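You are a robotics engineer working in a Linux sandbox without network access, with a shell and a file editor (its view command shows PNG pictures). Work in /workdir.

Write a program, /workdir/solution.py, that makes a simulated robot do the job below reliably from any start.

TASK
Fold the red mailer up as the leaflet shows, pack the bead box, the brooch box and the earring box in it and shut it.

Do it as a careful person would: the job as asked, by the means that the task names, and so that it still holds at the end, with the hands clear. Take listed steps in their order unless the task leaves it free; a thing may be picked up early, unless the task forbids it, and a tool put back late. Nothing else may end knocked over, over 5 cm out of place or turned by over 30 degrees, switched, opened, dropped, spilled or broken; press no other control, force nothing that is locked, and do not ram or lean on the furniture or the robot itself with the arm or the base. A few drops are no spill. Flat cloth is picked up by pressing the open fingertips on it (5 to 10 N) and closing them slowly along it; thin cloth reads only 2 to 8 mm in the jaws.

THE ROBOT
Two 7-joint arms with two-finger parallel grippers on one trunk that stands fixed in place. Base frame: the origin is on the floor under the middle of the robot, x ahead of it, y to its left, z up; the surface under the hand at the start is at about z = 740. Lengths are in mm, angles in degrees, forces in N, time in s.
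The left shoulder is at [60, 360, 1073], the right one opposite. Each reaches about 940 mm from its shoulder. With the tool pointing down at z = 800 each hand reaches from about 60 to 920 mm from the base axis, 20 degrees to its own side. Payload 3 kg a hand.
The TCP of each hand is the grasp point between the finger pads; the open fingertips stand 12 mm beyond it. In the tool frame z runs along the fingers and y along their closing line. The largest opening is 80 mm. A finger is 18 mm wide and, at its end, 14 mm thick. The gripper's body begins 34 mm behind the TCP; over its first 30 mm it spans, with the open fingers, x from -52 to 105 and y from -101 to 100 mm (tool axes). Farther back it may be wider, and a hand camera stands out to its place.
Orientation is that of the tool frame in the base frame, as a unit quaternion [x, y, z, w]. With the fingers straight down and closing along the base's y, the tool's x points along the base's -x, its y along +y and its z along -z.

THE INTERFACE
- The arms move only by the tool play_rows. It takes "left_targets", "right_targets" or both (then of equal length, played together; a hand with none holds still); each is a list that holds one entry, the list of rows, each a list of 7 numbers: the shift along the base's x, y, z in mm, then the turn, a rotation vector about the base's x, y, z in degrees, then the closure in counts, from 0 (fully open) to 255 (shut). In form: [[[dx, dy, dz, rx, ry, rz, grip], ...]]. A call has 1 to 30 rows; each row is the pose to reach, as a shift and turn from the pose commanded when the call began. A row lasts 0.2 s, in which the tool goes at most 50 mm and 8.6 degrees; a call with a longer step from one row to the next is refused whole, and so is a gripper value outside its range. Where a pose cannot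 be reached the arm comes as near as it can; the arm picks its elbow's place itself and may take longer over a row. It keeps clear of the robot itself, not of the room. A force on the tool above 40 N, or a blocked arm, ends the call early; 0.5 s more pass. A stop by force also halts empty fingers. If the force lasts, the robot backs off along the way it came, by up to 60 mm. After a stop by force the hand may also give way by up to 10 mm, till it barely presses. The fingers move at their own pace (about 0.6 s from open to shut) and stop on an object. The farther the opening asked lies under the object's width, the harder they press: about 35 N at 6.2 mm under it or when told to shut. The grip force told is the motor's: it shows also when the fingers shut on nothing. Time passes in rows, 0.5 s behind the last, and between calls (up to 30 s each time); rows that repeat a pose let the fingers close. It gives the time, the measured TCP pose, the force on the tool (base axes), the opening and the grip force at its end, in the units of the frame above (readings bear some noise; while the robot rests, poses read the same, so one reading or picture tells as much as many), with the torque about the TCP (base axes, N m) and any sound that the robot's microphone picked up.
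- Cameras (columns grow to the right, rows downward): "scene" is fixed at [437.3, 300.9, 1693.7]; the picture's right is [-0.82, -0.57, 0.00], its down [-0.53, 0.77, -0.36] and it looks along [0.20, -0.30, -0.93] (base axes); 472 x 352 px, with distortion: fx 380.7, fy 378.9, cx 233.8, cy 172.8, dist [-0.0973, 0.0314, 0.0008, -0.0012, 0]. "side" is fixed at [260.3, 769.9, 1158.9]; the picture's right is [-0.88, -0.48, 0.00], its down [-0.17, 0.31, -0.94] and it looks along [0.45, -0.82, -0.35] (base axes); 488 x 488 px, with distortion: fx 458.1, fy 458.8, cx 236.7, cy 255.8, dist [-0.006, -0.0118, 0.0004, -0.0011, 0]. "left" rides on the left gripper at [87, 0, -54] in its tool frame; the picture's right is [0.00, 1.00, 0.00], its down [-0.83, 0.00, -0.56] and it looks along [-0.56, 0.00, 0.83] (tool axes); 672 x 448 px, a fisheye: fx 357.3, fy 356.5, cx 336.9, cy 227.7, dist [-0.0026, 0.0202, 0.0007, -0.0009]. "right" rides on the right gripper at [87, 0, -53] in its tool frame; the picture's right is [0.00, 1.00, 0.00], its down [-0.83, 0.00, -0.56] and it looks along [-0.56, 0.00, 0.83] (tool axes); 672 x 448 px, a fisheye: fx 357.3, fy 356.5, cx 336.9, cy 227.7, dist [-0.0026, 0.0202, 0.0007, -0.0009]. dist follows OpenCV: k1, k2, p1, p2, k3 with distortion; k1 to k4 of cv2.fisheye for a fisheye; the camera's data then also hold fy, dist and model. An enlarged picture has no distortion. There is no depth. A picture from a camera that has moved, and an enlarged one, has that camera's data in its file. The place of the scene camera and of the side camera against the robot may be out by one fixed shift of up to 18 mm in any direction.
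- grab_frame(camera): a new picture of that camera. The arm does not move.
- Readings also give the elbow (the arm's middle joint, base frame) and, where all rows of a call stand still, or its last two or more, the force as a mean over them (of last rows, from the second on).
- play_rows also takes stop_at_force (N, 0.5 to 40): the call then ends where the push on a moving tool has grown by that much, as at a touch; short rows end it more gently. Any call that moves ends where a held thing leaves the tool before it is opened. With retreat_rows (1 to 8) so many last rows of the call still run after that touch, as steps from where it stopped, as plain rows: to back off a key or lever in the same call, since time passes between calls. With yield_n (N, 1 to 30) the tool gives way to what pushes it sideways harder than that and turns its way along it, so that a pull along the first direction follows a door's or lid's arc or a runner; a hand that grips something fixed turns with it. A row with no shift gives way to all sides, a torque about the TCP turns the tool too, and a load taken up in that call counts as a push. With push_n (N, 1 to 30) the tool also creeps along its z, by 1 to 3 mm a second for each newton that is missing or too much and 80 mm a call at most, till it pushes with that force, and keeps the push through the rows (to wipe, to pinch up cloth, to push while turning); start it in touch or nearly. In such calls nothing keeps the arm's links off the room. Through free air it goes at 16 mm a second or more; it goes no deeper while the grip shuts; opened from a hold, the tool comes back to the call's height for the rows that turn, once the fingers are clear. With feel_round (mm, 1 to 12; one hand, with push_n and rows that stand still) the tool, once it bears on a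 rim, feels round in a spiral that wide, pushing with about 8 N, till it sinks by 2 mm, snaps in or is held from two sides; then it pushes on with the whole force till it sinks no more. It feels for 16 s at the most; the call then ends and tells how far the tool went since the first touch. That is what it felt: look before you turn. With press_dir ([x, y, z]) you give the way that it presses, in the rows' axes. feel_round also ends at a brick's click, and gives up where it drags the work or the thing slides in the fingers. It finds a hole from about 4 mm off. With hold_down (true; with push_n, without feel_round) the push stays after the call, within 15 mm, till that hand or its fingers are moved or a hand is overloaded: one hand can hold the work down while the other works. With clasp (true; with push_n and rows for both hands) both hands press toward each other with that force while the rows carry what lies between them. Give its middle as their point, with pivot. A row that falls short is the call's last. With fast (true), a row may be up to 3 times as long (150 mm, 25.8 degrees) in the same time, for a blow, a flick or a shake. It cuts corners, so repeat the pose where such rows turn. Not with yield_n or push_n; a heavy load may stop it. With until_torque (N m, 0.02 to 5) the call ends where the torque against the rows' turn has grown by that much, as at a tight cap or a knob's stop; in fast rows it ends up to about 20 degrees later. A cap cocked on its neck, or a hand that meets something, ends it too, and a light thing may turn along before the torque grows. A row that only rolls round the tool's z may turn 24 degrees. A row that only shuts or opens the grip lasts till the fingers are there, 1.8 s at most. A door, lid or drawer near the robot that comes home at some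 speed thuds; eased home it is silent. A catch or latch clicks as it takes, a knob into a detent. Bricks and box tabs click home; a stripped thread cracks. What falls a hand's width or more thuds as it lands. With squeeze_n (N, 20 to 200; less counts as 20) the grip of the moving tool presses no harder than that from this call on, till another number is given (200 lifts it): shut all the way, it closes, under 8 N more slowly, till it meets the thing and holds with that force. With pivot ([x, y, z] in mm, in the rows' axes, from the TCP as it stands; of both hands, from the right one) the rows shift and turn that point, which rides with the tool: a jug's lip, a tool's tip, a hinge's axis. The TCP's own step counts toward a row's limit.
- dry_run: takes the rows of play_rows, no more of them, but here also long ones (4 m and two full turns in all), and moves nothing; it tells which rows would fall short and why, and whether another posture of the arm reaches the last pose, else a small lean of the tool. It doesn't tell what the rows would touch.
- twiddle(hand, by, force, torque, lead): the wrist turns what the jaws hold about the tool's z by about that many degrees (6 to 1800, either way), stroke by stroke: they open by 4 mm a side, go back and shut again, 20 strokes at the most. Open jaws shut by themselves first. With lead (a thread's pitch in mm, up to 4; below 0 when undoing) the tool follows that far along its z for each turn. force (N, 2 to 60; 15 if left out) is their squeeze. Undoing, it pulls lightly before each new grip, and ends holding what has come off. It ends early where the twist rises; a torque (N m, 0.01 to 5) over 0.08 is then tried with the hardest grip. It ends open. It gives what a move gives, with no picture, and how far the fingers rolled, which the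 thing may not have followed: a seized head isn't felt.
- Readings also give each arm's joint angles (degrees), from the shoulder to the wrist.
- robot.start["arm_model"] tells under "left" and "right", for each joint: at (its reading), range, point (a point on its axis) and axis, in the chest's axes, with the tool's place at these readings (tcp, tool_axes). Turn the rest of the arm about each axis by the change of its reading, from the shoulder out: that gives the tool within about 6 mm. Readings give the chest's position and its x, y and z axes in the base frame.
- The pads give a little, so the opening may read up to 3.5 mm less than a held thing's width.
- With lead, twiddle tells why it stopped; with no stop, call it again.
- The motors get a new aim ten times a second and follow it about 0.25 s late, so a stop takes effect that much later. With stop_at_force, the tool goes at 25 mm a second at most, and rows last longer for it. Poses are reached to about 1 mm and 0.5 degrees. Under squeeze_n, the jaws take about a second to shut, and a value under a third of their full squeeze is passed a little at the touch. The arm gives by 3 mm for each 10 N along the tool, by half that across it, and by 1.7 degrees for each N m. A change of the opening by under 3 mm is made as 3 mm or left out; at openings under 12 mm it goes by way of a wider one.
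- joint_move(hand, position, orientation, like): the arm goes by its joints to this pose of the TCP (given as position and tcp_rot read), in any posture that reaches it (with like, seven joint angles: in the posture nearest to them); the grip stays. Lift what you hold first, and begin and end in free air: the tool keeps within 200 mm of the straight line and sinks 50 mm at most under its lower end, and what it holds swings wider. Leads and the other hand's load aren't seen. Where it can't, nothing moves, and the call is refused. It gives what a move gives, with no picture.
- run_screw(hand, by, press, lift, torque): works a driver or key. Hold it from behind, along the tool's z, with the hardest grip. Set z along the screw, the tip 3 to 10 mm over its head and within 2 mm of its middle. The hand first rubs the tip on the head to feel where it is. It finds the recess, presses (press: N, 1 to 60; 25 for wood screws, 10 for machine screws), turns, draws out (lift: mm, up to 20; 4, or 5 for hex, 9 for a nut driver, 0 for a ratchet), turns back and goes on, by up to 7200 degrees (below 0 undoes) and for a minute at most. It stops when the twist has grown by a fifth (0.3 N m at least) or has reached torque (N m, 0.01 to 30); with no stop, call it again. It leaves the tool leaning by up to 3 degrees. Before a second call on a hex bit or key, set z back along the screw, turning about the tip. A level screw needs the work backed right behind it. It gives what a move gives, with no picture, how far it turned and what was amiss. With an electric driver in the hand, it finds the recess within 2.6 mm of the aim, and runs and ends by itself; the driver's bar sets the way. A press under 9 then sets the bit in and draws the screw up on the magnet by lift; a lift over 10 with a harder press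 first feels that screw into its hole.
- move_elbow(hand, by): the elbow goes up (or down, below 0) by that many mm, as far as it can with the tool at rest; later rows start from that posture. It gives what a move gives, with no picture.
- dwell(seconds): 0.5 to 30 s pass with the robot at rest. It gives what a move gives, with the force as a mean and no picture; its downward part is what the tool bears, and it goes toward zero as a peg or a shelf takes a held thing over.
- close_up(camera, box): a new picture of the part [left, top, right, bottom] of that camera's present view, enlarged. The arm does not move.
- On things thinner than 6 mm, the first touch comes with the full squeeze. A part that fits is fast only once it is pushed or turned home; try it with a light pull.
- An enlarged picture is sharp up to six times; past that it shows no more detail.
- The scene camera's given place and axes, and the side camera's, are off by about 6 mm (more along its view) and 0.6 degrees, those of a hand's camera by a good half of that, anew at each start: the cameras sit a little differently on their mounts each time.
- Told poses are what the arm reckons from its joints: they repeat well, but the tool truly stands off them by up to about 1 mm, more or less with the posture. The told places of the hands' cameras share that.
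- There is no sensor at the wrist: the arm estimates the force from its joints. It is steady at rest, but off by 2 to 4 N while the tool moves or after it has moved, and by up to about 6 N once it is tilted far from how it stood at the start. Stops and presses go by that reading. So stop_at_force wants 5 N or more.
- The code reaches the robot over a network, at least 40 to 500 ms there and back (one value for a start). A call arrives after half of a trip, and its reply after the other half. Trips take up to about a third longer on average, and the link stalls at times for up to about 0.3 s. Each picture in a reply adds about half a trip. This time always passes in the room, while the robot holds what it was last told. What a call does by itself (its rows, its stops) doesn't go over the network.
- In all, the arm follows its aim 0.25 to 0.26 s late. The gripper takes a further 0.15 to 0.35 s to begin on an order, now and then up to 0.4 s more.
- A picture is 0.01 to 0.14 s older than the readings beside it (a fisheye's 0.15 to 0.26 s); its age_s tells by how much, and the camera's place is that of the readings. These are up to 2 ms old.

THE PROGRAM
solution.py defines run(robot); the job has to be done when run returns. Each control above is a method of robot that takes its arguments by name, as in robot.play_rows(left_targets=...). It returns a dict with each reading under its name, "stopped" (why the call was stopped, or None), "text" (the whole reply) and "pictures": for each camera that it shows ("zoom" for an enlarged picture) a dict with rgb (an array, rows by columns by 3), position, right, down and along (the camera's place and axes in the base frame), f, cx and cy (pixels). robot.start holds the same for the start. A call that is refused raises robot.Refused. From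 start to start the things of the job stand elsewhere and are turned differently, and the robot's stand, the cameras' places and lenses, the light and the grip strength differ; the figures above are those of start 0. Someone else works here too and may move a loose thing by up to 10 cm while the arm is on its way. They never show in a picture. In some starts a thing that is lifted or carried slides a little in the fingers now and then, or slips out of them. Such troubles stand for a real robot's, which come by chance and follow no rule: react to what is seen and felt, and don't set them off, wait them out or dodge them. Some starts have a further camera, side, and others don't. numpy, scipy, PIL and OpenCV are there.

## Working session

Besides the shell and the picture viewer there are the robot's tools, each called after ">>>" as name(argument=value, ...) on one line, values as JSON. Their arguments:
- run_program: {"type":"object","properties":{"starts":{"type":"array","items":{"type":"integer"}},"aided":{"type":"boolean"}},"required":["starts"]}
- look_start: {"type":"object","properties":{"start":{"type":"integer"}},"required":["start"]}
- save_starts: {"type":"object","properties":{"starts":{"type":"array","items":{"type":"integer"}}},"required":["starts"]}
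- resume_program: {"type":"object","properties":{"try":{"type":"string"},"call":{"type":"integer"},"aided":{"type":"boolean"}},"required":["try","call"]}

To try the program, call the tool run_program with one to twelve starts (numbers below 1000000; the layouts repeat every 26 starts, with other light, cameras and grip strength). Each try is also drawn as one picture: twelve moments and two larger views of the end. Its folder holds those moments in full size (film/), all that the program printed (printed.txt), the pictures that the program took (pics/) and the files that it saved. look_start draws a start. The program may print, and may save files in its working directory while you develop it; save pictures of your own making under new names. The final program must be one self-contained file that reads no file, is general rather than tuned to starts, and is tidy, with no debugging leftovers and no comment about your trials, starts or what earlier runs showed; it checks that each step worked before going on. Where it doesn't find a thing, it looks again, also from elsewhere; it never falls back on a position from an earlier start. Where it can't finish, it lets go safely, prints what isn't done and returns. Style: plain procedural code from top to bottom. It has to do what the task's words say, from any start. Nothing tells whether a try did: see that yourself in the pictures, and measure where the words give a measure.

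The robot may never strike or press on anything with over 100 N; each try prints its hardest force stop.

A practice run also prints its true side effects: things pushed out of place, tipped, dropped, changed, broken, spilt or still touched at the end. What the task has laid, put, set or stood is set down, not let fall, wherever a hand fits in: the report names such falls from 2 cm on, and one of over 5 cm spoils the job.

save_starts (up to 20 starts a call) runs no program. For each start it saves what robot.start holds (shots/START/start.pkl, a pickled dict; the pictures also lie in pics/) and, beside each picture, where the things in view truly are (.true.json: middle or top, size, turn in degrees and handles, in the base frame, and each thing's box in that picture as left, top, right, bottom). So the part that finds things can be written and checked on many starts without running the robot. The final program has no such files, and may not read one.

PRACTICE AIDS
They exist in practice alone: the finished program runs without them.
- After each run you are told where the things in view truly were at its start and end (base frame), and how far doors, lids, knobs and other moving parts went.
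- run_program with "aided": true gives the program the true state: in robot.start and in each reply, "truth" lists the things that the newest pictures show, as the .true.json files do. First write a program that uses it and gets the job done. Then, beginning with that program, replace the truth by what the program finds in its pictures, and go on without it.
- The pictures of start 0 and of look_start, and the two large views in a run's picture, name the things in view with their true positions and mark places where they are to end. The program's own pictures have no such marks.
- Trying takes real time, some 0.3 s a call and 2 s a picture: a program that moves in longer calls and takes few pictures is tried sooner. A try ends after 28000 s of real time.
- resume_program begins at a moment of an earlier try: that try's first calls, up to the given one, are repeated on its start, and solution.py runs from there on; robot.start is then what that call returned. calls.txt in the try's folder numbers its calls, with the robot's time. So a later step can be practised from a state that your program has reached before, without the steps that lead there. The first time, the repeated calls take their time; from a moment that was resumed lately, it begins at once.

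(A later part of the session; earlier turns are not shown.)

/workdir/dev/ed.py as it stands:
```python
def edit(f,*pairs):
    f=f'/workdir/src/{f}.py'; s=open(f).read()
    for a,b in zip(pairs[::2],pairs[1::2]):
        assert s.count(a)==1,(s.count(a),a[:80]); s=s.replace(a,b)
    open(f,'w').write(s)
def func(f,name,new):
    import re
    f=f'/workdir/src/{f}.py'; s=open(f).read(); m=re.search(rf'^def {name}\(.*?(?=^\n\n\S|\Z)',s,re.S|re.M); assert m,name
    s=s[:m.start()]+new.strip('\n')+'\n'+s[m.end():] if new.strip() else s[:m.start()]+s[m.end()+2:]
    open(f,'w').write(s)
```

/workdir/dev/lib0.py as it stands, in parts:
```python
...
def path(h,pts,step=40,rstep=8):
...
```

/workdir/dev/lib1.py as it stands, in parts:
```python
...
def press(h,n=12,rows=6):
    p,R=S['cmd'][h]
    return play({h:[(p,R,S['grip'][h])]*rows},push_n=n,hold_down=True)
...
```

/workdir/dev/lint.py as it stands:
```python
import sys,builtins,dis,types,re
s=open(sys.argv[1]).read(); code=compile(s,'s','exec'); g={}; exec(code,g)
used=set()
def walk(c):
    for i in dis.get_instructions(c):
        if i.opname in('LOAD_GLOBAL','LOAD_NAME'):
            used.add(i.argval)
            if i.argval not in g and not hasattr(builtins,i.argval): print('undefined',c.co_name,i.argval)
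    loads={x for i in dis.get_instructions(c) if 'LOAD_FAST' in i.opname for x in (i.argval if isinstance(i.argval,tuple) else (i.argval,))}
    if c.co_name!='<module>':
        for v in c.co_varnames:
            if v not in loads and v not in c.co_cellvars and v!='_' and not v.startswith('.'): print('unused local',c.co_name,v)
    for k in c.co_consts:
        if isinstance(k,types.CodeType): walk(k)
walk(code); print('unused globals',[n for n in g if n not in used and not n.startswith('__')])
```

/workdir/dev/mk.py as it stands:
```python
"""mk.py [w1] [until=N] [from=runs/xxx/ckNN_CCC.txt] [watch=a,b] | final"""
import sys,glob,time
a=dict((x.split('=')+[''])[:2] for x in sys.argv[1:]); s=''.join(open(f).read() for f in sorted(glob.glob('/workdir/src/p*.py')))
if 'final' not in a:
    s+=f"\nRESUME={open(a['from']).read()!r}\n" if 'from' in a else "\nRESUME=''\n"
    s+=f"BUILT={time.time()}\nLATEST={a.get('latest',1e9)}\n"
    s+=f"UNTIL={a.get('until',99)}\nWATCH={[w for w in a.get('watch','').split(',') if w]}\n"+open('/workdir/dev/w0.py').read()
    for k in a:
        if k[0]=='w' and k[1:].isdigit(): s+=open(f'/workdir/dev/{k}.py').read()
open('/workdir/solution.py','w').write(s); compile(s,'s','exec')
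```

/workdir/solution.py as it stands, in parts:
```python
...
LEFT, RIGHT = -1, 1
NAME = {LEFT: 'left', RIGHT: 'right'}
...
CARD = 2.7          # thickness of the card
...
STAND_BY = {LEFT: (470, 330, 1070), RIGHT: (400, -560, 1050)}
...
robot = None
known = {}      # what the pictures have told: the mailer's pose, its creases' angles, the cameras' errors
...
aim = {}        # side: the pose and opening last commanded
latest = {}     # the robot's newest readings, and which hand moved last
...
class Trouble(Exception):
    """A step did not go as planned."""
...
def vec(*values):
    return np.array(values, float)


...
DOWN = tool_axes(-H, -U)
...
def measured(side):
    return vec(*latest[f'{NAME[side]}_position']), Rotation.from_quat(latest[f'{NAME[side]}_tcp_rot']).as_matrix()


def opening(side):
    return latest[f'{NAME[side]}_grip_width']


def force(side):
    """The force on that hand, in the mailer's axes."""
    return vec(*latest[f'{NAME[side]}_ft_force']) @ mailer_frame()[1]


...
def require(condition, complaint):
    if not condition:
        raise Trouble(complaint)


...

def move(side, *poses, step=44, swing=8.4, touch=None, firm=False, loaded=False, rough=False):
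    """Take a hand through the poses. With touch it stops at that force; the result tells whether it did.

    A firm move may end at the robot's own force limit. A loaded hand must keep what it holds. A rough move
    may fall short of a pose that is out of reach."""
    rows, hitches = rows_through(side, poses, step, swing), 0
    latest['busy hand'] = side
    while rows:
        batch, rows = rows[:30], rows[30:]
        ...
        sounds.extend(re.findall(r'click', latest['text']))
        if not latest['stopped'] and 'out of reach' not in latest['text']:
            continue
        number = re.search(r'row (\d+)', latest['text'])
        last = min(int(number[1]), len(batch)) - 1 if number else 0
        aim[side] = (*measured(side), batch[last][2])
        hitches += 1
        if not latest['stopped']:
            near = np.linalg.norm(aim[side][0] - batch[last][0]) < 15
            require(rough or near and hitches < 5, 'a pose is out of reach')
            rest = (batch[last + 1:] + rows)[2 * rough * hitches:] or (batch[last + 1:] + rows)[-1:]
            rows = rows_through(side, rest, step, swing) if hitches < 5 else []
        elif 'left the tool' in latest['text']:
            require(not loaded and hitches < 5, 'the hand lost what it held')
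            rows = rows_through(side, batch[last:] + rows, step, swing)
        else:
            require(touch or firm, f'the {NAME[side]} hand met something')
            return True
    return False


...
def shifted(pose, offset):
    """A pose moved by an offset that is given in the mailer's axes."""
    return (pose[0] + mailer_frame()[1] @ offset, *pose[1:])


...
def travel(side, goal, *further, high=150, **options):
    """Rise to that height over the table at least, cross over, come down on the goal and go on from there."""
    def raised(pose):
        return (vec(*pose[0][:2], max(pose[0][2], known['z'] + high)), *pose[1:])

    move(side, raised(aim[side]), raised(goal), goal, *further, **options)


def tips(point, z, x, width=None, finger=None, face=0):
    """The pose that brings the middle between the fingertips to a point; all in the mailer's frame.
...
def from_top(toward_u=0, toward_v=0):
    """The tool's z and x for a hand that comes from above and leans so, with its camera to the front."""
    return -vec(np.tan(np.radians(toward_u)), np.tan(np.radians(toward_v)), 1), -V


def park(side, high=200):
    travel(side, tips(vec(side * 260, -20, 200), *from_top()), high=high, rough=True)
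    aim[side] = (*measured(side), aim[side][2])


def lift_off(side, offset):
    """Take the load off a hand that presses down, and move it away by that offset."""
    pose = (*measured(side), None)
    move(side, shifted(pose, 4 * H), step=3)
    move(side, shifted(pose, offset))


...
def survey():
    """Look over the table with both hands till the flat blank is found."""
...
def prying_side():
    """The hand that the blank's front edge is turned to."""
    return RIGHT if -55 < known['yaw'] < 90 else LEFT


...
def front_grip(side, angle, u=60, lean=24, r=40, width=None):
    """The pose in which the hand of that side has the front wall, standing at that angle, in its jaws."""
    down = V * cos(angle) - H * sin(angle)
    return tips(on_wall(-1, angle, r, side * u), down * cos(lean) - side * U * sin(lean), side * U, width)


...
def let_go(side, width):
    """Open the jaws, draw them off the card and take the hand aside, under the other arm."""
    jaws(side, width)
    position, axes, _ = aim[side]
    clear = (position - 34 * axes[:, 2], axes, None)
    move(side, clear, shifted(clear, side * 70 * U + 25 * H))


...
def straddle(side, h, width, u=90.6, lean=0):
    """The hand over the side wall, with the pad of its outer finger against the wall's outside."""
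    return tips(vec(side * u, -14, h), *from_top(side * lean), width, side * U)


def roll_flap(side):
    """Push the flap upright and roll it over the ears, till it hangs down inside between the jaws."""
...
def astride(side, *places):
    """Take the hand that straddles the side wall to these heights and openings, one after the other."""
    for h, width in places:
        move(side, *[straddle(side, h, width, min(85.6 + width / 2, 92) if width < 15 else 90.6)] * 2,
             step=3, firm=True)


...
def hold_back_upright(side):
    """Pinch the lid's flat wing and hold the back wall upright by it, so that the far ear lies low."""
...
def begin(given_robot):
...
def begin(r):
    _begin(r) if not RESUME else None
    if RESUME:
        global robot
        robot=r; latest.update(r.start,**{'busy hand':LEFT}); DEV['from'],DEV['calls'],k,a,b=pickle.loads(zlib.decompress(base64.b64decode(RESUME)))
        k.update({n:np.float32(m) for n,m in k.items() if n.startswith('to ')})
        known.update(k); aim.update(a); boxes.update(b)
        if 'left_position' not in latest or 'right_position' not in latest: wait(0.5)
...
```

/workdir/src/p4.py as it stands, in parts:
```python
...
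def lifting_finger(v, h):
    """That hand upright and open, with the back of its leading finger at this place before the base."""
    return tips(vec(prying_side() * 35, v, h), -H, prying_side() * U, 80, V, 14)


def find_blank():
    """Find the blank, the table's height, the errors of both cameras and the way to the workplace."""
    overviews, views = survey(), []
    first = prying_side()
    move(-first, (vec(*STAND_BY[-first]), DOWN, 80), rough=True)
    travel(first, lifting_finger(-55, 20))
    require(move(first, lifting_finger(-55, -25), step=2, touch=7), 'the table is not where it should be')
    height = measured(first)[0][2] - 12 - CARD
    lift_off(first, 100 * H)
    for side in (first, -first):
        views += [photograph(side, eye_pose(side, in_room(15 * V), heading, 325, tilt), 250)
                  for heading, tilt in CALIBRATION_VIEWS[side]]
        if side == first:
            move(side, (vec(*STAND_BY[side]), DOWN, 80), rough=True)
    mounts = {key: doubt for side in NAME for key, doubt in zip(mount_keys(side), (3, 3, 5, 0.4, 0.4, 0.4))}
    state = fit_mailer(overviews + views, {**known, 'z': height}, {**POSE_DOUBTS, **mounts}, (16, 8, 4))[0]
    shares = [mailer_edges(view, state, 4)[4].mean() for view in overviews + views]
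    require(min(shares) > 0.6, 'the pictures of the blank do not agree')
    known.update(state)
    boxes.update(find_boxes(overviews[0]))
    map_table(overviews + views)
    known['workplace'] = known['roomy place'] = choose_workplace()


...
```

```bash
cd /workdir; ls runs/037_start136; grep -rn -i "other arm" runs/037_start136 runs/037_start148 runs/037_start134 runs/037_start146 | head -14 | cut -c1-700; echo; grep -n -i "trouble" -B3 runs/037_start136/printed.txt | head -30 | cut -c1-400; ls runs | grep 035; cat runs/035*/printed.txt | head -60 | cut -c1-500
```

```text
calls.txt
ck00_0.txt
ck01_22.txt
ck02_76.txt
ck03_130.txt
ck04_157.txt
ck04_275.txt
clock.txt
film
film.png
log.txt
pics
printed.txt
solution.py
v0020_boxes.pkl
v0029_look.pkl
v0055_look.pkl
v0076_look.pkl
v0084_look.pkl
v0099_look.pkl
v0109_look.pkl
v0127_look.pkl
v0137_look.pkl
v0154_look.pkl
v0160_look.pkl
v0175_look.pkl
v0208_twoleft.pkl
v0208_tworight.pkl
v0211_look.pkl
v0249_twoleft.pkl
v0249_tworight.pkl
v0252_look.pkl
runs/037_start136/log.txt:44:  ! c188 t427 roll_flap<g right hand out of reach, approached as far as the arm can: row 1 (row 1: the arm would meet the other arm; short by 2.0 mm and 5.0 degrees)
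runs/037_start136/log.txt:45:  ! c189 t428 roll_flap<g right hand out of reach, approached as far as the arm can: row 1 (row 1: the arm would meet the other arm; short by 2.0 mm and 4.0 degrees)
runs/037_start136/log.txt:46:  ! c190 t429 roll_flap<g right hand out of reach, approached as far as the arm can: row 1 (row 1: the arm would meet the other arm; short by 2.0 mm and 4.0 degrees)
runs/037_start136/log.txt:47:  ! c191 t429 roll_flap<g right hand out of reach, approached as far as the arm can: row 1 (row 1: the arm would meet the other arm; short by 2.0 mm and 4.0 degrees)
runs/037_start136/log.txt:48:  ! c192 t430 roll_flap<g right hand out of reach, approached as far as the arm can: row 1 (row 1: the arm would meet the other arm; short by 2.0 mm and 4.0 degrees)
runs/037_start136/log.txt:56:  ! c229 t498 roll_flap<g right hand out of reach, approached as far as the arm can: row 2 (row 2: the arm would meet the other arm; short by 3.0 mm and 7.0 degrees)
runs/037_start136/log.txt:57:  ! c230 t499 roll_flap<g right hand out of reach, approached as far as the arm can: row 1 (row 1: the arm would meet the other arm; short by 2.0 mm and 4.0 degrees)
runs/037_start136/log.txt:58:  ! c231 t500 roll_flap<g right hand out of reach, approached as far as the arm can: row 1 (row 1: the arm would meet the other arm; short by 2.0 mm and 4.0 degrees)
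runs/037_start136/log.txt:59:  ! c232 t500 roll_flap<g right hand out of reach, approached as far as the arm can: row 1 (row 1: the arm would meet the other arm; short by 2.0 mm and 4.0 degrees)
runs/037_start136/log.txt:60:  ! c233 t501 roll_flap<g right hand out of reach, approached as far as the arm can: row 1 (row 1: the arm would meet the other arm; short by 2.0 mm and 4.0 degrees)
runs/037_start136/log.txt:68:  ! c270 t573 roll_flap<g right hand out of reach, approached as far as the arm can: row 2 (row 2: the arm would meet the other arm; short by 2.0 mm and 5.0 degrees)
runs/037_start136/log.txt:69:  ! c271 t574 roll_flap<g right hand out of reach, approached as far as the arm can: row 1 (row 1: the arm would meet the other arm; short by 2.0 mm and 3.0 degrees)
runs/037_start136/log.txt:70:  ! c272 t574 roll_flap<g right hand out of reach, approached as far as the arm can: row 1 (row 1: the arm would meet the other arm; short by 2.0 mm and 3.0 degrees)
runs/037_start136/log.txt:71:  ! c273 t575 roll_flap<g right hand out of reach, approached as far as the arm can: row 1 (row 1: the arm would meet the other arm; short by 2.0 mm and 3.0 degrees)

1:Trouble: a pose is out of reach.
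2:Trouble: a pose is out of reach.
035_start1052
035_start1078
035_start1104
035_start1130
035_start1156
035_start1182
035_start1208
035_start1234
035_start1260
035_start1286
035_start1312
035_start1338
```

```bash
cd /workdir/dev; python - <<'E'
from ed import *
edit('p3',
'''def move(side, *poses''','''def elbow_outward(side):
    """How far that elbow stands out to its own side from the upright plane through shoulder and wrist."""
    shoulder, (position, axes) = vec(60, -360 * side, 1073), measured(side)
    outward = side * np.cross(position - 207 * axes[:, 2] - shoulder, H)
    return (latest[f'{NAME[side]}_elbow'] - shoulder) @ outward / np.linalg.norm(outward)


def spread_elbows():
    """Make room between the forearms. An elbow that stands inward goes up; one that stands outward goes down."""
    for side in NAME:
        before = elbow_outward(side)
        for by in (150, -40) if before < -25 else (-40, 150):
            latest.update(robot.move_elbow(hand=NAME[side], by=by))
            if elbow_outward(side) > before + 10:
                break


def move(side, *poses''',
'''            near = np.linalg.norm(aim[side][0] - batch[last][0]) < 15
            require(rough or near and hitches < 5, 'a pose is out of reach')
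''','''            near = np.linalg.norm(aim[side][0] - batch[last][0]) < 15
            cramped = 'other arm' in latest['text'] and not rough
            require(rough or (near or cramped) and hitches < 5, 'a pose is out of reach')
            if cramped:
                spread_elbows()
''')
edit('p4',
'''def find_blank():''','''def feel_table(side):
    """The table's height. A touch counts only if the fingers then get no deeper when they press."""
    travel(side, lifting_finger(-55, 20))
    for _ in range(4):
        require(move(side, lifting_finger(-55, -25), step=2, touch=7), 'the table is not where it should be')
        touched = measured(side)[0][2]
        move(side, shifted(aim[side], -5 * H), step=2, firm=True)
        pressed = measured(side)[0][2]
        if touched - pressed < 2.5:
            return min(touched, pressed + 0.7) - 12 - CARD
    raise Trouble('the table cannot be felt')


def find_blank():''',
'''    travel(first, lifting_finger(-55, 20))
    require(move(first, lifting_finger(-55, -25), step=2, touch=7), 'the table is not where it should be')
    height = measured(first)[0][2] - 12 - CARD
''','''    height = feel_table(first)
''')
E
python mk.py final; python lint.py ../solution.py; cp ../solution.py /workdir/dev/final_a.py; sed -n 28,44p ../runs/037_start136/log.txt | cut -c1-260;  grep -n -B6 -m1 "other arm" ../runs/037_start148/log.txt | cut -c1-260; sed -n 800,830p ../src/p4.py
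```

```text
unused globals ['run']
       saw 0.89 err -1.2,0.5,0.1 Lbe=0/-6
  fold_ears c122 t275 M1.5,-1.4,-0.3 Lbe=-6 Rfe=79 Rbe=82
  look r Rfe,Rbe c127 t282 M1.2,-1.4,-0.4 F=76 B=76 Lbe=-6
       saw 0.89 err -1.5,0.0,0.0 Lbe=0/-6
3 stand_ends_up (-1,) c130 t290
  press right load 28 unl -1 n2 [182.0, 0.7, 7.7] F[-1, -6, 23] w76.7 g0
  look l  c137 t303 M1.0,-0.1,-0.0 F=76 B=76 Rfe=79 Rbe=82
       saw 0.94 err -0.7,-0.6,0.4 
  fold_ears c150 t346 M0.4,1.6,-0.3 Lfe=81 Lbe=77 Rfe=79 Rbe=82
  look l Lfe,Lbe c154 t352 M0.6,2.0,-0.2 F=73 B=75 Lfe=81 Rfe=79 Rbe=81
       saw 0.94 err -0.5,-0.2,-0.1 
4 build_side_wall (1,) c157 t359
  look r  c160 t365 M0.3,-0.1,-0.0 Lfe=81 Lbe=77 Rfe=79 Rbe=81
       saw 0.91 err -0.9,0.2,-0.1 
  look r Ro c175 t403 M0.0,0.6,-0.0 F=90 B=76 Lfe=81 Lbe=76 Rfe=86 Rbe=82
       saw 0.88 err -2.3,1.1,0.4 
  ! c188 t427 roll_flap<g right hand out of reach, approached as far as the arm can: row 1 (row 1: the arm would meet the other arm; short by 2.0 mm and 5.0 degrees)
55-       saw 0.91 err 1.1,0.1,0.0 Rt=85/90
56-5 build_side_wall (-1,) c216 t525
57-  look l  c219 t531 M-1.2,0.1,-0.0 F=88 Lfe=78 Rfe=89 Rbe=89 Ro=90 Rt=90 Ri=90
58-       saw 0.92 err 0.9,1.0,0.1 Rt=85/90 Ri=95/90
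59-  look l Lo c234 t569 M-1.1,0.0,-0.1 F=90 B=88 Lfe=86 Lbe=84 Rfe=89 Rbe=89 Ro=90 Rt=89 Ri=90
60-       saw 0.80 err 4.7,2.8,-1.4 Lbe=78/84 Rt=85/89 Ri=95/90
61:  ! c243 t591 roll_flap<g left hand out of reach, approached as far as the arm can: row 3 (row 3: the arm would meet the other arm; short by 2.0 mm and 4.0 degrees)
def run(given_robot):
    begin(given_robot)
    steps = [('finding the mailer', find_blank),
             ('starting the front and back walls', start_folding),
             ('the front and back walls and the right ears', stand_ends_up, RIGHT),
             ('the left ears', stand_ends_up, LEFT),
             ('the right wall', build_side_wall, RIGHT),
             ('the left wall', build_side_wall, LEFT),
             ('placing the mailer for packing', place_for_packing),
             *[(f'packing the {name}', pack_box, name) for name in BOX_PLACE],
             ('placing the mailer for shutting', place_for_shutting),
             ('shutting the lid', shut_mailer)]
    while steps and achieve(*steps[0][1:]):
        steps.pop(0)
    if steps:
        try:
            back_off()
        except (Trouble, robot.Refused) as trouble:
            print(f'Trouble while letting go: {trouble}.')
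        print('Not done: ' + '; '.join(step[0] for step in steps) + '.')
    else:
        print('The mailer is folded, packed and shut.')
```

```bash
cd /workdir; head -14 runs/037_start136/log.txt | cut -c1-220; head -14 runs/037_start148/log.txt | cut -c1-220; grep -n -i "workpl\|place" runs/037_start148/log.txt | cut -c1-200; sed -n 61,66p runs/037_start148/log.txt | cut -c1-200; sed -n 180,194p runs/037_start136/calls.txt | cut -c1-200
```

```text
wall 109
0 find_blank () c0 t0
  boxes be:q1.00,0.1,1.0,0 br:q0.95,-0.1,0.5,0 ea:q1.00,0.8,0.1,0
  blank c20 t39 M0.8,0.2,-0.2 
  z 740.4 at [ 558. -169.  -83.] work [ 565. -185.  -95.] mounts [-1.0, -2.6, -6.2, -0.1, -0.1, -0.0, -0.7, -0.6, -0.4, -0.3, 0.1, 0.4]
1 start_folding () c22 t39
  press right load 27 unl 0 n2 [50.0, 62.8, 7.8] F[1, -7, 24] w76.9 g0
  look l  c29 t64 M0.7,0.3,0.2 
       saw 0.93 err -0.6,0.2,-0.1 
  pry_front_up c42 t86 M0.2,2.8,-0.5 F=38
  route [[562.0, -177.0, -89.0], [565.0, -185.0, -95.0]] spot None
  carry_to_workplace c51 t103 M-0.2,2.0,0.5 F=69
  carried [-34.8, -64.4, 39.8] F[1, -2, 4] w2.9 g23 [388.6, -131.5, 297.2] F[0, 1, 0] w77.0 g0
  look r  c55 t106 M-0.4,2.0,0.3 F=69
wall 65
0 find_blank () c0 t0
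  boxes ea:q0.81,2.8,-2.2,0 br:q0.98,1.7,-1.7,0 be:q0.97,1.4,-0.9,-2
  blank c20 t46 M-1.0,-1.1,0.0 
  z 740.6 at [ 509. -103. -127.] work [550. -95. -98.] mounts [1.8, -2.9, 4.5, -0.1, -0.2, 0.3, -2.1, -6.6, -5.8, -0.3, -0.4, -0.1]
1 start_folding () c22 t46
  press right load 27 unl -0 n3 [49.4, 62.3, 7.4] F[8, -5, 26] w77.2 g0
  look l  c30 t73 M-2.1,-0.7,0.1 
       saw 0.93 err 1.6,1.0,-0.1 
  pry_front_up c41 t98 M-2.5,0.4,-0.5 F=39
  route [[530.0, -99.0, -112.0], [550.0, -95.0, -98.0]] spot None
  carry_to_workplace c50 t118 M-3.6,1.5,0.0 F=69
  carried [-35.0, -64.5, 39.0] F[0, -2, 2] w3.1 g20 [480.9, -82.9, 297.2] F[2, 0, -1] w76.8 g0
  look r  c54 t122 M-3.6,1.5,0.0 F=69
12:  carry_to_workplace c50 t118 M-3.6,1.5,0.0 F=69
  ! c243 t591 roll_flap<g left hand out of reach, approached as far as the arm can: row 3 (row 3: the arm would meet the other arm; short by 2.0 mm and 4.0 degrees)
  ! c244 t592 roll_flap<g left hand out of reach, approached as far as the arm can: row 1 (row 1: the arm would meet the other arm; short by 2.0 mm and 4.0 degrees)
  ! c245 t593 roll_flap<g left hand out of reach, approached as far as the arm can: row 1 (row 1: the arm would meet the other arm; short by 2.0 mm and 4.0 degrees)
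  ! c246 t594 roll_flap<g left hand out of reach, approached as far as the arm can: row 1 (row 1: the arm would meet the other arm; short by 2.0 mm and 4.0 degrees)
  ! c247 t595 roll_flap<g left hand out of reach, approached as far as the arm can: row 1 (row 1: the arm would meet the other arm; short by 2.0 mm and 4.0 degrees)
  TROUBLE a pose is out of reach
180 416.3 s play_rows
181 417.7 s play_rows
182 419.2 s play_rows
183 420.2 s play_rows
184 421.7 s play_rows
185 423.2 s play_rows
186 424.2 s play_rows
187 426.1 s play_rows
188 426.9 s play_rows
189 427.8 s play_rows
190 428.6 s play_rows
191 429.4 s play_rows
192 430.4 s play_rows
193 430.4 s close_up
194 431.3 s play_rows
```

```bash
cd /workdir/dev; cp final_a.py ../solution.py; cat >> ../solution.py <<'E'


_spread = spread_elbows
def spread_elbows():
    print('  before', [round(elbow_outward(s)) for s in NAME], [np.round(latest[f'{NAME[s]}_elbow']).tolist() for s in NAME], latest['text'][:150].replace('\n', ' '))
    p = [measured(s)[0] for s in NAME]; t = latest['clock']
    _spread()
    print('  after ', [round(elbow_outward(s)) for s in NAME], [np.round(latest[f'{NAME[s]}_elbow']).tolist() for s in NAME], 'tcp moved', [np.round(measured(s)[0] - q, 1).tolist() for s, q in zip(NAME, p)], [opening(s) for s in NAME], round(latest['clock'] - t, 1), latest['text'][:150].replace('\n', ' '))


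def run(given_robot):
    begin(given_robot)
    survey()
    first = prying_side()
    move(-first, (vec(*STAND_BY[-first]), DOWN, 80), rough=True)
    h = feel_table(first)
    print('height', h, measured(first)[0], aim[first][0], force(first))
    lift_off(first, 100 * H)
    six = known['x'] > 535
    known.update(dict(x=565, y=-185, yaw=-95) if six else dict(x=550, y=-95, yaw=-98), z=h)
    for side in ((RIGHT, LEFT) if six else (LEFT,)):
        try:
            park(side); park(-side)
            travel(-side, front_grip(-side, 90, width=3))
            known[f'{NAME[side]} wall top'] = 0
            print('roll', side, [round(elbow_outward(s)) for s in NAME])
            roll_flap(side)
            print('rolled', side, [round(elbow_outward(s)) for s in NAME], latest['clock'])
            astride(side, (27, 26), (21.5, 13))
            print('astride', [round(elbow_outward(s)) for s in NAME])
            if side == RIGHT:
                let_go(LEFT, 36)
                try:
                    hold_back_upright(LEFT)
                except Trouble as t:
                    print(t)
                print('held', [round(elbow_outward(s)) for s in NAME])
            move(side, tips(vec(side * 85, -14, 25), *from_top(), 60), tips(vec(side * 85, -14, 76), *from_top()),
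                 tips(vec(side * 180, -14, 100), *from_top(side * 25)))
        except (Trouble, robot.Refused) as t:
            print('TROUBLE', t)
    print(latest['clock'])
E
```

```text
(no output)
```

>>> run_program(starts=[136,148], aided=true)

```text
start 136: the program ran to its end; ended at 100 s after 50 calls; force stops 0; side effects: none; picture: runs/038_start136/film.png
truly, at the start (base frame, mm): red mailer middle [557.0, -170.0, 741.0], turned -83.0 degrees; bead box middle [685.0, 223.0, 754.0], turned -76.0 degrees; red mailer inside top [561.0, -170.0, 743.0], turned -83.0 degrees; brooch box middle [608.0, 211.0, 754.0], turned -81.0 degrees; earring box middle [530.0, 199.0, 754.0], turned -86.0 degrees; red mailer front wall middle [475.0, -180.0, 741.0], turned to 0.0 degrees (shut 90.0, open 0.0); red mailer right front ear middle [489.0, -286.0, 741.0], turned to -0.0 degrees (shut 90.0, open 0.0); red mailer left front ear middle [464.0, -73.0, 741.0], turned to -0.0 degrees (shut 90.0, open 0.0); red mailer right outer wall middle [571.0, -289.0, 741.0], turned to -0.0 degrees (shut 90.0, open 0.0); narrow plywood board middle [608.0, 211.0, 743.0], turned -81.0 degrees; red mailer left outer wall middle [544.0, -51.0, 741.0], turned to -0.0 degrees (shut 90.0, open 0.0); red mailer back wall middle [640.0, -161.0, 741.0], turned to -0.0 degrees (shut 90.0, open 0.0); red mailer right wall top middle [575.0, -324.0, 741.0], turned to -0.0 degrees (shut 90.0, open 0.0); red mailer left wall top middle [540.0, -16.0, 741.0], turned to -0.0 degrees (shut 90.0, open 0.0); red mailer right back ear middle [651.0, -268.0, 741.0], turned to 0.0 degrees (shut 90.0, open 0.0); red mailer left back ear middle [626.0, -54.0, 741.0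], turned to 0.0 degrees (shut 90.0, open 0.0)
truly, at the end (base frame, mm): red mailer middle [558.0, -171.0, 742.0], turned -83.0 degrees; bead box middle [685.0, 223.0, 754.0], turned -76.0 degrees; red mailer inside top [562.0, -170.0, 743.0], turned -83.0 degrees; brooch box middle [608.0, 211.0, 754.0], turned -81.0 degrees; earring box middle [530.0, 199.0, 754.0], turned -86.0 degrees; red mailer right front ear middle [489.0, -287.0, 742.0], turned to 0.0 degrees (shut 90.0, open 0.0); red mailer front wall middle [476.0, -180.0, 742.0], turned to 0.0 degrees (shut 90.0, open 0.0); red mailer right outer wall middle [572.0, -290.0, 742.0], turned to 0.0 degrees (shut 90.0, open 0.0); red mailer left wall top middle [540.0, -17.0, 742.0], turned to -0.0 degrees (shut 90.0, open 0.0); red mailer left inner wall middle [536.0, 17.0, 742.0], turned to -0.0 degrees (shut 90.0, open 0.0); red mailer right wall top middle [576.0, -324.0, 742.0], turned to -0.0 degrees (shut 90.0, open 0.0); red mailer left outer wall middle [544.0, -51.0, 742.0], turned to 0.0 degrees (shut 90.0, open 0.0); red mailer left back ear middle [626.0, -54.0, 742.0], turned to 0.0 degrees (shut 90.0, open 0.0); red mailer right inner wall middle [580.0, -358.0, 742.0], turned to -0.0 degrees (shut 90.0, open 0.0); red mailer right back ear middle [651.0, -268.0, 742.0], turned to 0.0 degrees (shut 90.0, open 0.0); red mailer back wall middle [640.0, -161.0, 742.0], turned to -0.0 degrees (shut 90.0, open 0.0)
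truly, parts that move: red mailer front wall turns from 90 (shut) to 0 (open) degrees: 0 at the start, 0 to 0 on the way, 0 at the end; red mailer right front ear turns from 90 (shut) to 0 (open) degrees: -0 at the start, -0 to -0 on the way, 0 at the end; red mailer left front ear turns from 90 (shut) to 0 (open) degrees: -0 at the start, -0 to -0 on the way, 0 at the end; red mailer right outer wall turns from 90 (shut) to 0 (open) degrees: -0 at the start, -0 to -0 on the way, 0 at the end; red mailer left outer wall turns from 90 (shut) to 0 (open) degrees: -0 at the start, -0 to -0 on the way, 0 at the end; red mailer back wall turns from 90 (shut) to 0 (open) degrees: -0 at the start, -0 to -0 on the way, -0 at the end; red mailer right wall top turns from 90 (shut) to 0 (open) degrees: -0 at the start, -0 to -0 on the way, -0 at the end; red mailer left wall top turns from 90 (shut) to 0 (open) degrees: -0 at the start, -0 to -0 on the way, -0 at the end
height 740.5 [ 443.7 -149.5  754.5] [ 443.4 -149.5  750.2] [ 0.43595548 -1.3637972  10.7       ]
roll 1 [84, 5]
rolled 1 [84, -69] 47.1
astride [84, -70]
the wing is not in the jaws
held [102, -69]
roll -1 [25, -53]
rolled -1 [-19, -53] 94.3
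astride [-19, -53]
99.9

start 148: the program ran to its end; ended at 59 s after 27 calls; force stops 0; side effects: none; picture: runs/038_start148/film.png
truly, at the start (base frame, mm): red mailer middle [509.0, -101.0, 741.0], turned -127.0 degrees; bead box middle [732.0, 210.0, 754.0], turned 44.0 degrees; red mailer inside top [512.0, -104.0, 743.0], turned -127.0 degrees; brooch box middle [782.0, 150.0, 754.0], turned 39.0 degrees; earring box middle [831.0, 89.0, 754.0], turned 35.0 degrees; red mailer right lid wing middle [580.0, -280.0, 741.0], turned to 0.0 degrees (shut 90.0, open 0.0); red mailer right back ear middle [510.0, -236.0, 741.0], turned to 0.0 degrees (shut 90.0, open 0.0); red mailer lid middle [640.0, -200.0, 741.0], turned to -0.0 degrees (shut 90.0, open 0.0); red mailer back wall middle [575.0, -151.0, 741.0], turned to -0.0 degrees (shut 90.0, open 0.0); red mailer tuck flap middle [703.0, -247.0, 741.0], turned to -0.0 degrees (shut 90.0, open 0.0); blue cloth middle [635.0, -406.0, 757.0], its own corners [[666.0, -460.0, 741.0], [755.0, -405.0, 746.0], [558.0, -382.0, 743.0], [542.0, -483.0, 741.0]], 29% lying open; red mailer right outer wall middle [437.0, -197.0, 741.0], turned to -0.0 degrees (shut 90.0, open 0.0); red mailer right wall top middle [416.0, -225.0, 741.0], turned to -0.0 degrees (shut 90.0, open 0.0); red mailer right inner wall middle [396.0, -252.0, 741.0], turned to -0.0 degrees (shut 90.0, open 0.0); red mailer left lid wing middle [700.0, -120.0, 741.0], turned to 0.0 degrees (shut 90.0, open 0.0); red mailer left back ear middle [639.0, -64.0, 741.0], turned to 0.0 degrees (shut 90.0, open 0.0)
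truly, at the end (base frame, mm): red mailer middle [510.0, -102.0, 742.0], turned -127.0 degrees; bead box middle [732.0, 210.0, 754.0], turned 44.0 degrees; red mailer inside top [513.0, -104.0, 743.0], turned -127.0 degrees; brooch box middle [782.0, 150.0, 754.0], turned 39.0 degrees; earring box middle [831.0, 89.0, 754.0], turned 35.0 degrees; red mailer right outer wall middle [438.0, -198.0, 742.0], turned to 0.0 degrees (shut 90.0, open 0.0); red mailer back wall middle [576.0, -152.0, 742.0], turned to -0.0 degrees (shut 90.0, open 0.0); red mailer right back ear middle [510.0, -237.0, 742.0], turned to 0.0 degrees (shut 90.0, open 0.0); red mailer right wall top middle [417.0, -226.0, 742.0], turned to -0.0 degrees (shut 90.0, open 0.0); red mailer front wall middle [444.0, -52.0, 742.0], turned to 0.0 degrees (shut 90.0, open 0.0); red mailer right front ear middle [380.0, -139.0, 742.0], turned to 0.0 degrees (shut 90.0, open 0.0); red mailer left inner wall middle [623.0, 49.0, 742.0], turned to -0.0 degrees (shut 90.0, open 0.0); red mailer left front ear middle [509.0, 33.0, 742.0], turned to 0.0 degrees (shut 90.0, open 0.0); red mailer left wall top middle [603.0, 22.0, 742.0], turned to -0.0 degrees (shut 90.0, open 0.0); red mailer right inner wall middle [396.0, -253.0, 742.0], turned to -0.0 degrees (shut 90.0, open 0.0); red mailer left outer wall middle [582.0, -6.0, 742.0], turned to 0.0 degrees (shut 90.0, open 0.0)
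truly, parts that move: red mailer right lid wing turns from 90 (shut) to 0 (open) degrees: 0 at the start, 0 to 0 on the way, 0 at the end; red mailer right back ear turns from 90 (shut) to 0 (open) degrees: 0 at the start, 0 to 0 on the way, 0 at the end; red mailer lid turns from 90 (shut) to 0 (open) degrees: -0 at the start, -0 to -0 on the way, 0 at the end; red mailer back wall turns from 90 (shut) to 0 (open) degrees: -0 at the start, -0 to -0 on the way, -0 at the end; red mailer tuck flap turns from 90 (shut) to 0 (open) degrees: -0 at the start, -0 to -0 on the way, -0 at the end; red mailer right outer wall turns from 90 (shut) to 0 (open) degrees: -0 at the start, -0 to -0 on the way, 0 at the end; red mailer right wall top turns from 90 (shut) to 0 (open) degrees: -0 at the start, -0 to -0 on the way, -0 at the end; red mailer right inner wall turns from 90 (shut) to 0 (open) degrees: -0 at the start, -0 to -0 on the way, -0 at the end
height 740.5 [450.   -4.9 754.5] [449.7  -4.3 750.5] [-1.03593962 -3.28128467 10.5       ]
roll -1 [5, -19]
rolled -1 [15, -19] 53.2
astride [15, -19]
58.7
```

```bash
cd /workdir/dev; cp final_a.py ../solution.py; cat >> ../solution.py <<'E'


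_spread = spread_elbows
def spread_elbows():
    print('  before', [round(elbow_outward(s)) for s in NAME], [np.round(latest[f'{NAME[s]}_elbow']).tolist() for s in NAME], latest['text'][:100].replace('\n', ' '))
    p = [measured(s)[0] for s in NAME]; t = latest['clock']
    _spread()
    print('  after ', [round(elbow_outward(s)) for s in NAME], [np.round(latest[f'{NAME[s]}_elbow']).tolist() for s in NAME], 'tcp moved', [np.round(measured(s)[0] - q, 1).tolist() for s, q in zip(NAME, p)], [opening(s) for s in NAME], round(latest['clock'] - t, 1), latest['text'][:100].replace('\n', ' '))


def run(given_robot):
    begin(given_robot)
    six = any('plywood' in str(t) for t in robot.start['truth']) or 'cloth' not in str(robot.start['truth'])
    known.update(dict(x=565, y=-185, yaw=-95) if six else dict(x=550, y=-95, yaw=-98), z=760)
    side = RIGHT if six else LEFT
    out = lambda w: print(w, [round(elbow_outward(s)) for s in NAME], latest['clock'])
    try:
        travel(side, straddle(side, 46, 50, lean=35))
        travel(-side, front_grip(-side, 90, width=3))
        out('start')
        move(side, straddle(side, 46, 44), step=10)
        out('upright')
        move(side, straddle(side, 46, 50, lean=35), step=10)
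        for s in NAME:
            for by in (-25,):
                latest.update(robot.move_elbow(hand=NAME[s], by=by)); out(f'elbow {s} {by}')
        move(side, straddle(side, 46, 44), step=10, swing=5)
        out('upright')
        spread_elbows()
        spread_elbows()
        astride(side, (27, 26), (21.5, 13))
        out('astride')
        move(side, straddle(side, 46, 50, lean=35), step=10)
        out('leaned')
        move(side, straddle(side, 46, 44), step=10)
        out('upright')
    except (Trouble, robot.Refused) as t:
        print('TROUBLE', t)
E
```

```text
(no output)
```

>>> run_program(starts=[136,148], aided=true)

```text
start 136: the program ran to its end; ended at 31 s after 16 calls; force stops 0; side effects: none; picture: runs/039_start136/film.png
truly, at the start (base frame, mm): red mailer middle [557.0, -170.0, 741.0], turned -83.0 degrees; bead box middle [685.0, 223.0, 754.0], turned -76.0 degrees; red mailer inside top [561.0, -170.0, 743.0], turned -83.0 degrees; brooch box middle [608.0, 211.0, 754.0], turned -81.0 degrees; earring box middle [530.0, 199.0, 754.0], turned -86.0 degrees; red mailer front wall middle [475.0, -180.0, 741.0], turned to 0.0 degrees (shut 90.0, open 0.0); red mailer right front ear middle [489.0, -286.0, 741.0], turned to -0.0 degrees (shut 90.0, open 0.0); red mailer left front ear middle [464.0, -73.0, 741.0], turned to -0.0 degrees (shut 90.0, open 0.0); red mailer right outer wall middle [571.0, -289.0, 741.0], turned to -0.0 degrees (shut 90.0, open 0.0); narrow plywood board middle [608.0, 211.0, 743.0], turned -81.0 degrees; red mailer left outer wall middle [544.0, -51.0, 741.0], turned to -0.0 degrees (shut 90.0, open 0.0); red mailer back wall middle [640.0, -161.0, 741.0], turned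 to -0.0 degrees (shut 90.0, open 0.0); red mailer right wall top middle [575.0, -324.0, 741.0], turned to -0.0 degrees (shut 90.0, open 0.0); red mailer left wall top middle [540.0, -16.0, 741.0], turned to -0.0 degrees (shut 90.0, open 0.0); red mailer right back ear middle [651.0, -268.0, 741.0], turned to 0.0 degrees (shut 90.0, open 0.0); red mailer left back ear middle [626.0, -54.0, 741.0], turned to 0.0 degrees (shut 90.0, open 0.0)
truly, at the end (base frame, mm): red mailer middle [557.0, -170.0, 741.0], turned -83.0 degrees; bead box middle [685.0, 223.0, 754.0], turned -76.0 degrees; red mailer inside top [561.0, -170.0, 743.0], turned -83.0 degrees; brooch box middle [608.0, 211.0, 754.0], turned -81.0 degrees; earring box middle [530.0, 199.0, 754.0], turned -86.0 degrees; red mailer right outer wall middle [571.0, -289.0, 741.0], turned to -0.0 degrees (shut 90.0, open 0.0); red mailer left outer wall middle [544.0, -51.0, 741.0], turned to -0.0 degrees (shut 90.0, open 0.0); red mailer left front ear middle [464.0, -73.0, 741.0], turned to -0.0 degrees (shut 90.0, open 0.0); red mailer right front ear middle [489.0, -286.0, 741.0], turned to -0.0 degrees (shut 90.0, open 0.0); red mailer front wall middle [475.0, -180.0, 741.0], turned to 0.0 degrees (shut 90.0, open 0.0); red mailer right wall top middle [575.0, -324.0, 741.0], turned to -0.0 degrees (shut 90.0, open 0.0); red mailer left wall top middle [540.0, -16.0, 741.0], turned to -0.0 degrees (shut 90.0, open 0.0); red mailer right back ear middle [651.0, -268.0, 741.0], turned to 0.0 degrees (shut 90.0, open 0.0); red mailer right inner wall middle [579.0, -358.0, 741.0], turned to -0.0 degrees (shut 90.0, open 0.0); red mailer left back ear middle [626.0, -54.0, 741.0], turned to 0.0 degrees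 (shut 90.0, open 0.0); red mailer back wall middle [640.0, -161.0, 741.0], turned to -0.0 degrees (shut 90.0, open 0.0)
truly, parts that move: red mailer front wall turns from 90 (shut) to 0 (open) degrees: 0 at the start, 0 to 0 on the way, 0 at the end; red mailer right front ear turns from 90 (shut) to 0 (open) degrees: -0 at the start, -0 to -0 on the way, -0 at the end; red mailer left front ear turns from 90 (shut) to 0 (open) degrees: -0 at the start, -0 to -0 on the way, -0 at the end; red mailer right outer wall turns from 90 (shut) to 0 (open) degrees: -0 at the start, -0 to -0 on the way, -0 at the end; red mailer left outer wall turns from 90 (shut) to 0 (open) degrees: -0 at the start, -0 to -0 on the way, -0 at the end; red mailer back wall turns from 90 (shut) to 0 (open) degrees: -0 at the start, -0 to -0 on the way, -0 at the end; red mailer right wall top turns from 90 (shut) to 0 (open) degrees: -0 at the start, -0 to -0 on the way, -0 at the end; red mailer left wall top turns from 90 (shut) to 0 (open) degrees: -0 at the start, -0 to -0 on the way, -0 at the end
start [62, -33] 7.2
upright [62, -49] 8.9
elbow -1 -25 [114, -27] 11.9
elbow 1 -25 [114, -134] 13.7
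upright [114, -181] 15.7
  before [114, -181] [[329.0, 284.0, 1241.0], [183.0, -148.0, 1289.0]] clock: 15.7 left_position: [519.6, -115.9, 812.1] left_tcp_rot: [0.722, 0.661, -0.155, 0.138] left_f
  after  [166, -39] [[357.0, 327.0, 1205.0], [227.0, -283.0, 1343.0]] tcp moved [[0.0, -0.1, 0.1], [0.0, 0.6, 0.5]] [2.3, 45.2] 3.1 clock: 18.8 left_position: [519.6, -116.0, 812.2] left_tcp_rot: [0.722, 0.661, -0.154, 0.139] left_f
  before [166, -39] [[357.0, 327.0, 1205.0], [227.0, -283.0, 1343.0]] clock: 18.8 left_position: [519.6, -116.0, 812.2] left_tcp_rot: [0.722, 0.661, -0.154, 0.139] left_f
  after  [201, -148] [[373.0, 360.0, 1164.0], [195.0, -178.0, 1308.0]] tcp moved [[-0.1, 0.5, 0.0], [-0.1, 0.3, -0.7]] [2.3, 45.2] 3.8 clock: 22.6 left_position: [519.5, -115.5, 812.2] left_tcp_rot: [0.721, 0.66, -0.155, 0.139] left_ft
astride [202, -154] 27.1
leaned [202, -103] 28.9
upright [202, -141] 30.5

start 148: the program ran to its end; ended at 33 s after 15 calls; force stops 0; side effects: none; picture: runs/039_start148/film.png
truly, at the start (base frame, mm): red mailer middle [509.0, -101.0, 741.0], turned -127.0 degrees; bead box middle [732.0, 210.0, 754.0], turned 44.0 degrees; red mailer inside top [512.0, -104.0, 743.0], turned -127.0 degrees; brooch box middle [782.0, 150.0, 754.0], turned 39.0 degrees; earring box middle [831.0, 89.0, 754.0], turned 35.0 degrees; red mailer right lid wing middle [580.0, -280.0, 741.0], turned to 0.0 degrees (shut 90.0, open 0.0); red mailer right back ear middle [510.0, -236.0, 741.0], turned to 0.0 degrees (shut 90.0, open 0.0); red mailer lid middle [640.0, -200.0, 741.0], turned to -0.0 degrees (shut 90.0, open 0.0); red mailer back wall middle [575.0, -151.0, 741.0], turned to -0.0 degrees (shut 90.0, open 0.0);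 red mailer tuck flap middle [703.0, -247.0, 741.0], turned to -0.0 degrees (shut 90.0, open 0.0); blue cloth middle [635.0, -406.0, 757.0], its own corners [[666.0, -460.0, 741.0], [755.0, -405.0, 746.0], [558.0, -382.0, 743.0], [542.0, -483.0, 741.0]], 29% lying open; red mailer right outer wall middle [437.0, -197.0, 741.0], turned to -0.0 degrees (shut 90.0, open 0.0); red mailer right wall top middle [416.0, -225.0, 741.0], turned to -0.0 degrees (shut 90.0, open 0.0); red mailer right inner wall middle [396.0, -252.0, 741.0], turned to -0.0 degrees (shut 90.0, open 0.0); red mailer left lid wing middle [700.0, -120.0, 741.0], turned to 0.0 degrees (shut 90.0, open 0.0); red mailer left back ear middle [639.0, -64.0, 741.0], turned to 0.0 degrees (shut 90.0, open 0.0)
truly, at the end (base frame, mm): red mailer middle [509.0, -101.0, 741.0], turned -127.0 degrees; bead box middle [732.0, 210.0, 754.0], turned 44.0 degrees; red mailer inside top [512.0, -104.0, 743.0], turned -127.0 degrees; brooch box middle [782.0, 150.0, 754.0], turned 39.0 degrees; earring box middle [831.0, 89.0, 754.0], turned 35.0 degrees; red mailer left outer wall middle [581.0, -6.0, 741.0], turned to -0.0 degrees (shut 90.0, open 0.0); red mailer right outer wall middle [437.0, -197.0, 741.0], turned to -0.0 degrees (shut 90.0, open 0.0); red mailer left front ear middle [508.0, 33.0, 741.0], turned to -0.0 degrees (shut 90.0, open 0.0); red mailer left wall top middle [602.0, 22.0, 741.0], turned to -0.0 degrees (shut 90.0, open 0.0); red mailer back wall middle [575.0, -151.0, 741.0], turned to -0.0 degrees (shut 90.0, open 0.0); red mailer right back ear middle [510.0, -236.0, 741.0], turned to 0.0 degrees (shut 90.0, open 0.0); red mailer right wall top middle [416.0, -225.0, 741.0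], turned to -0.0 degrees (shut 90.0, open 0.0); red mailer left back ear middle [639.0, -64.0, 741.0], turned to 0.0 degrees (shut 90.0, open 0.0); red mailer front wall middle [443.0, -52.0, 741.0], turned to 0.0 degrees (shut 90.0, open 0.0); red mailer left inner wall middle [622.0, 49.0, 741.0], turned to -0.0 degrees (shut 90.0, open 0.0); red mailer right front ear middle [379.0, -138.0, 741.0], turned to -0.0 degrees (shut 90.0, open 0.0)
truly, parts that move: red mailer right lid wing turns from 90 (shut) to 0 (open) degrees: 0 at the start, 0 to 0 on the way, 0 at the end; red mailer right back ear turns from 90 (shut) to 0 (open) degrees: 0 at the start, 0 to 0 on the way, 0 at the end; red mailer lid turns from 90 (shut) to 0 (open) degrees: -0 at the start, -0 to -0 on the way, -0 at the end; red mailer back wall turns from 90 (shut) to 0 (open) degrees: -0 at the start, -0 to -0 on the way, -0 at the end; red mailer tuck flap turns from 90 (shut) to 0 (open) degrees: -0 at the start, -0 to -0 on the way, -0 at the end; red mailer right outer wall turns from 90 (shut) to 0 (open) degrees: -0 at the start, -0 to -0 on the way, -0 at the end; red mailer right wall top turns from 90 (shut) to 0 (open) degrees: -0 at the start, -0 to -0 on the way, -0 at the end; red mailer right inner wall turns from 90 (shut) to 0 (open) degrees: -0 at the start, -0 to -0 on the way, -0 at the end
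start [32, -6] 7.6
upright [25, -6] 10.1
elbow -1 -25 [144, -6] 13.3
elbow 1 -25 [144, 93] 15.4
upright [56, 94] 17.5
  before [56, 94] [[284.0, 253.0, 1286.0], [260.0, -399.0, 1328.0]] clock: 17.5 left_position: [546.0, -25.4, 818.7] left_tcp_rot: [0.071, 0.997, 0.0, 0.003] left_ft_fo
  after  [144, 168] [[334.0, 326.0, 1248.0], [275.0, -471.0, 1292.0]] tcp moved [[-0.7, 0.5, -0.4], [0.2, 0.0, 0.2]] [43.9, 4.1] 3.7 clock: 21.2 left_position: [545.3, -24.9, 818.3] left_tcp_rot: [0.071, 0.997, 0.002, -0.001] left_ft
  before [144, 168] [[334.0, 326.0, 1248.0], [275.0, -471.0, 1292.0]] clock: 21.2 left_position: [545.3, -24.9, 818.3] left_tcp_rot: [0.071, 0.997, 0.002, -0.001] left_ft
  after  [191, 215] [[358.0, 367.0, 1207.0], [277.0, -520.0, 1257.0]] tcp moved [[0.5, -0.1, -0.2], [0.1, 0.1, 0.0]] [43.9, 4.1] 2.7 clock: 23.9 left_position: [545.8, -25.0, 818.1] left_tcp_rot: [0.071, 0.997, 0.002, -0.001] left_ft
astride [191, 215] 28.7
leaned [243, 215] 30.5
upright [191, 215] 32.4
```

```bash
cd /workdir/dev; python - <<'E'
from ed import *
func('p3','spread_elbows','''
def spread_elbows():
    """Make room between the forearms: an elbow goes down where that takes it outward, and up if it stands inward."""
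    for side in NAME:
        if elbow_outward(side) > -30:
            latest.update(robot.move_elbow(hand=NAME[side], by=-40))
        if elbow_outward(side) < -30:
            latest.update(robot.move_elbow(hand=NAME[side], by=150))
''')
E
python mk.py final; python lint.py ../solution.py; awk 'length>120' ../solution.py; wc -l ../solution.py; grep -n "truth\|open(\|pickle\|print(" ../solution.py; grep -n "def elbow_outward" -A22 ../solution.py; python -c "
import sys; sys.path.insert(0,'/workdir'); import solution; print('import ok')"; head -30 ../solution.py; cp ../solution.py final_b.py
```

```text
unused globals ['run']
1651 ../solution.py
1615:            print(f'Trouble: {trouble}.')
1648:            print(f'Trouble while letting go: {trouble}.')
1649:        print('Not done: ' + '; '.join(step[0] for step in steps) + '.')
1651:        print('The mailer is folded, packed and shut.')
663:def elbow_outward(side):
664-    """How far that elbow stands out to its own side from the upright plane through shoulder and wrist."""
665-    shoulder, (position, axes) = vec(60, -360 * side, 1073), measured(side)
666-    outward = side * np.cross(position - 207 * axes[:, 2] - shoulder, H)
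667-    return (latest[f'{NAME[side]}_elbow'] - shoulder) @ outward / np.linalg.norm(outward)
668-
669-
670-def spread_elbows():
671-    """Make room between the forearms: an elbow goes down where that takes it outward, and up if it stands inward."""
672-    for side in NAME:
673-        if elbow_outward(side) > -30:
674-            latest.update(robot.move_elbow(hand=NAME[side], by=-40))
675-        if elbow_outward(side) < -30:
676-            latest.update(robot.move_elbow(hand=NAME[side], by=150))
677-
678-
679-def move(side, *poses, step=44, swing=8.4, touch=None, firm=False, loaded=False, rough=False):
680-    """Take a hand through the poses. With touch it stops at that force; the result tells whether it did.
681-
682-    A firm move may end at the robot's own force limit. A loaded hand must keep what it holds. A rough move
683-    may fall short of a pose that is out of reach."""
684-    rows, hitches = rows_through(side, poses, step, swing), 0
685-    latest['busy hand'] = side
import ok
"""Fold the red mailer, pack the three jewellery boxes in it and shut it.

Lengths are in mm, angles in degrees, forces in N. The mailer has a frame of its own: the origin lies on
the table under the middle of the base panel, u runs to the right along the long side, v toward the lid
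and h upward. A side is +1 (right) or -1 (left); each hand works on its own side of the mailer.
A hand's pose is a position, a rotation matrix and the opening of the jaws (None leaves it as it is).
"""
import re

import cv2
import numpy as np
from scipy.optimize import least_squares
from scipy.spatial.transform import Rotation

LEFT, RIGHT = -1, 1
NAME = {LEFT: 'left', RIGHT: 'right'}
U, V, H = np.eye(3)

CARD = 2.7          # thickness of the card
HALF_DEPTH = 51.5   # from the middle of the base to the creases of the front and back walls
HALF_WIDTH = 88.3   # the same for the side walls
WALL = 63.0         # from the foot of a wall to its top
RIM = 65.7          # top of the folded side walls
HINGE = 64.4        # height of the lid's crease on the upright back wall
LID = 99.4          # from that crease to the tuck's
CARRY_ANGLE = 70    # of the front wall while the mailer is carried by it
TABLE = 740.0       # the table's height, till a finger has felt it
RED = 0.19          # the least redness of the card in a picture
BOX_HEIGHT = 16.0
BOX_SIZE = {'bead box': (55.0, 36.0), 'earring box': (50.0, 40.0), 'brooch box': (46.0, 46.0)}
```

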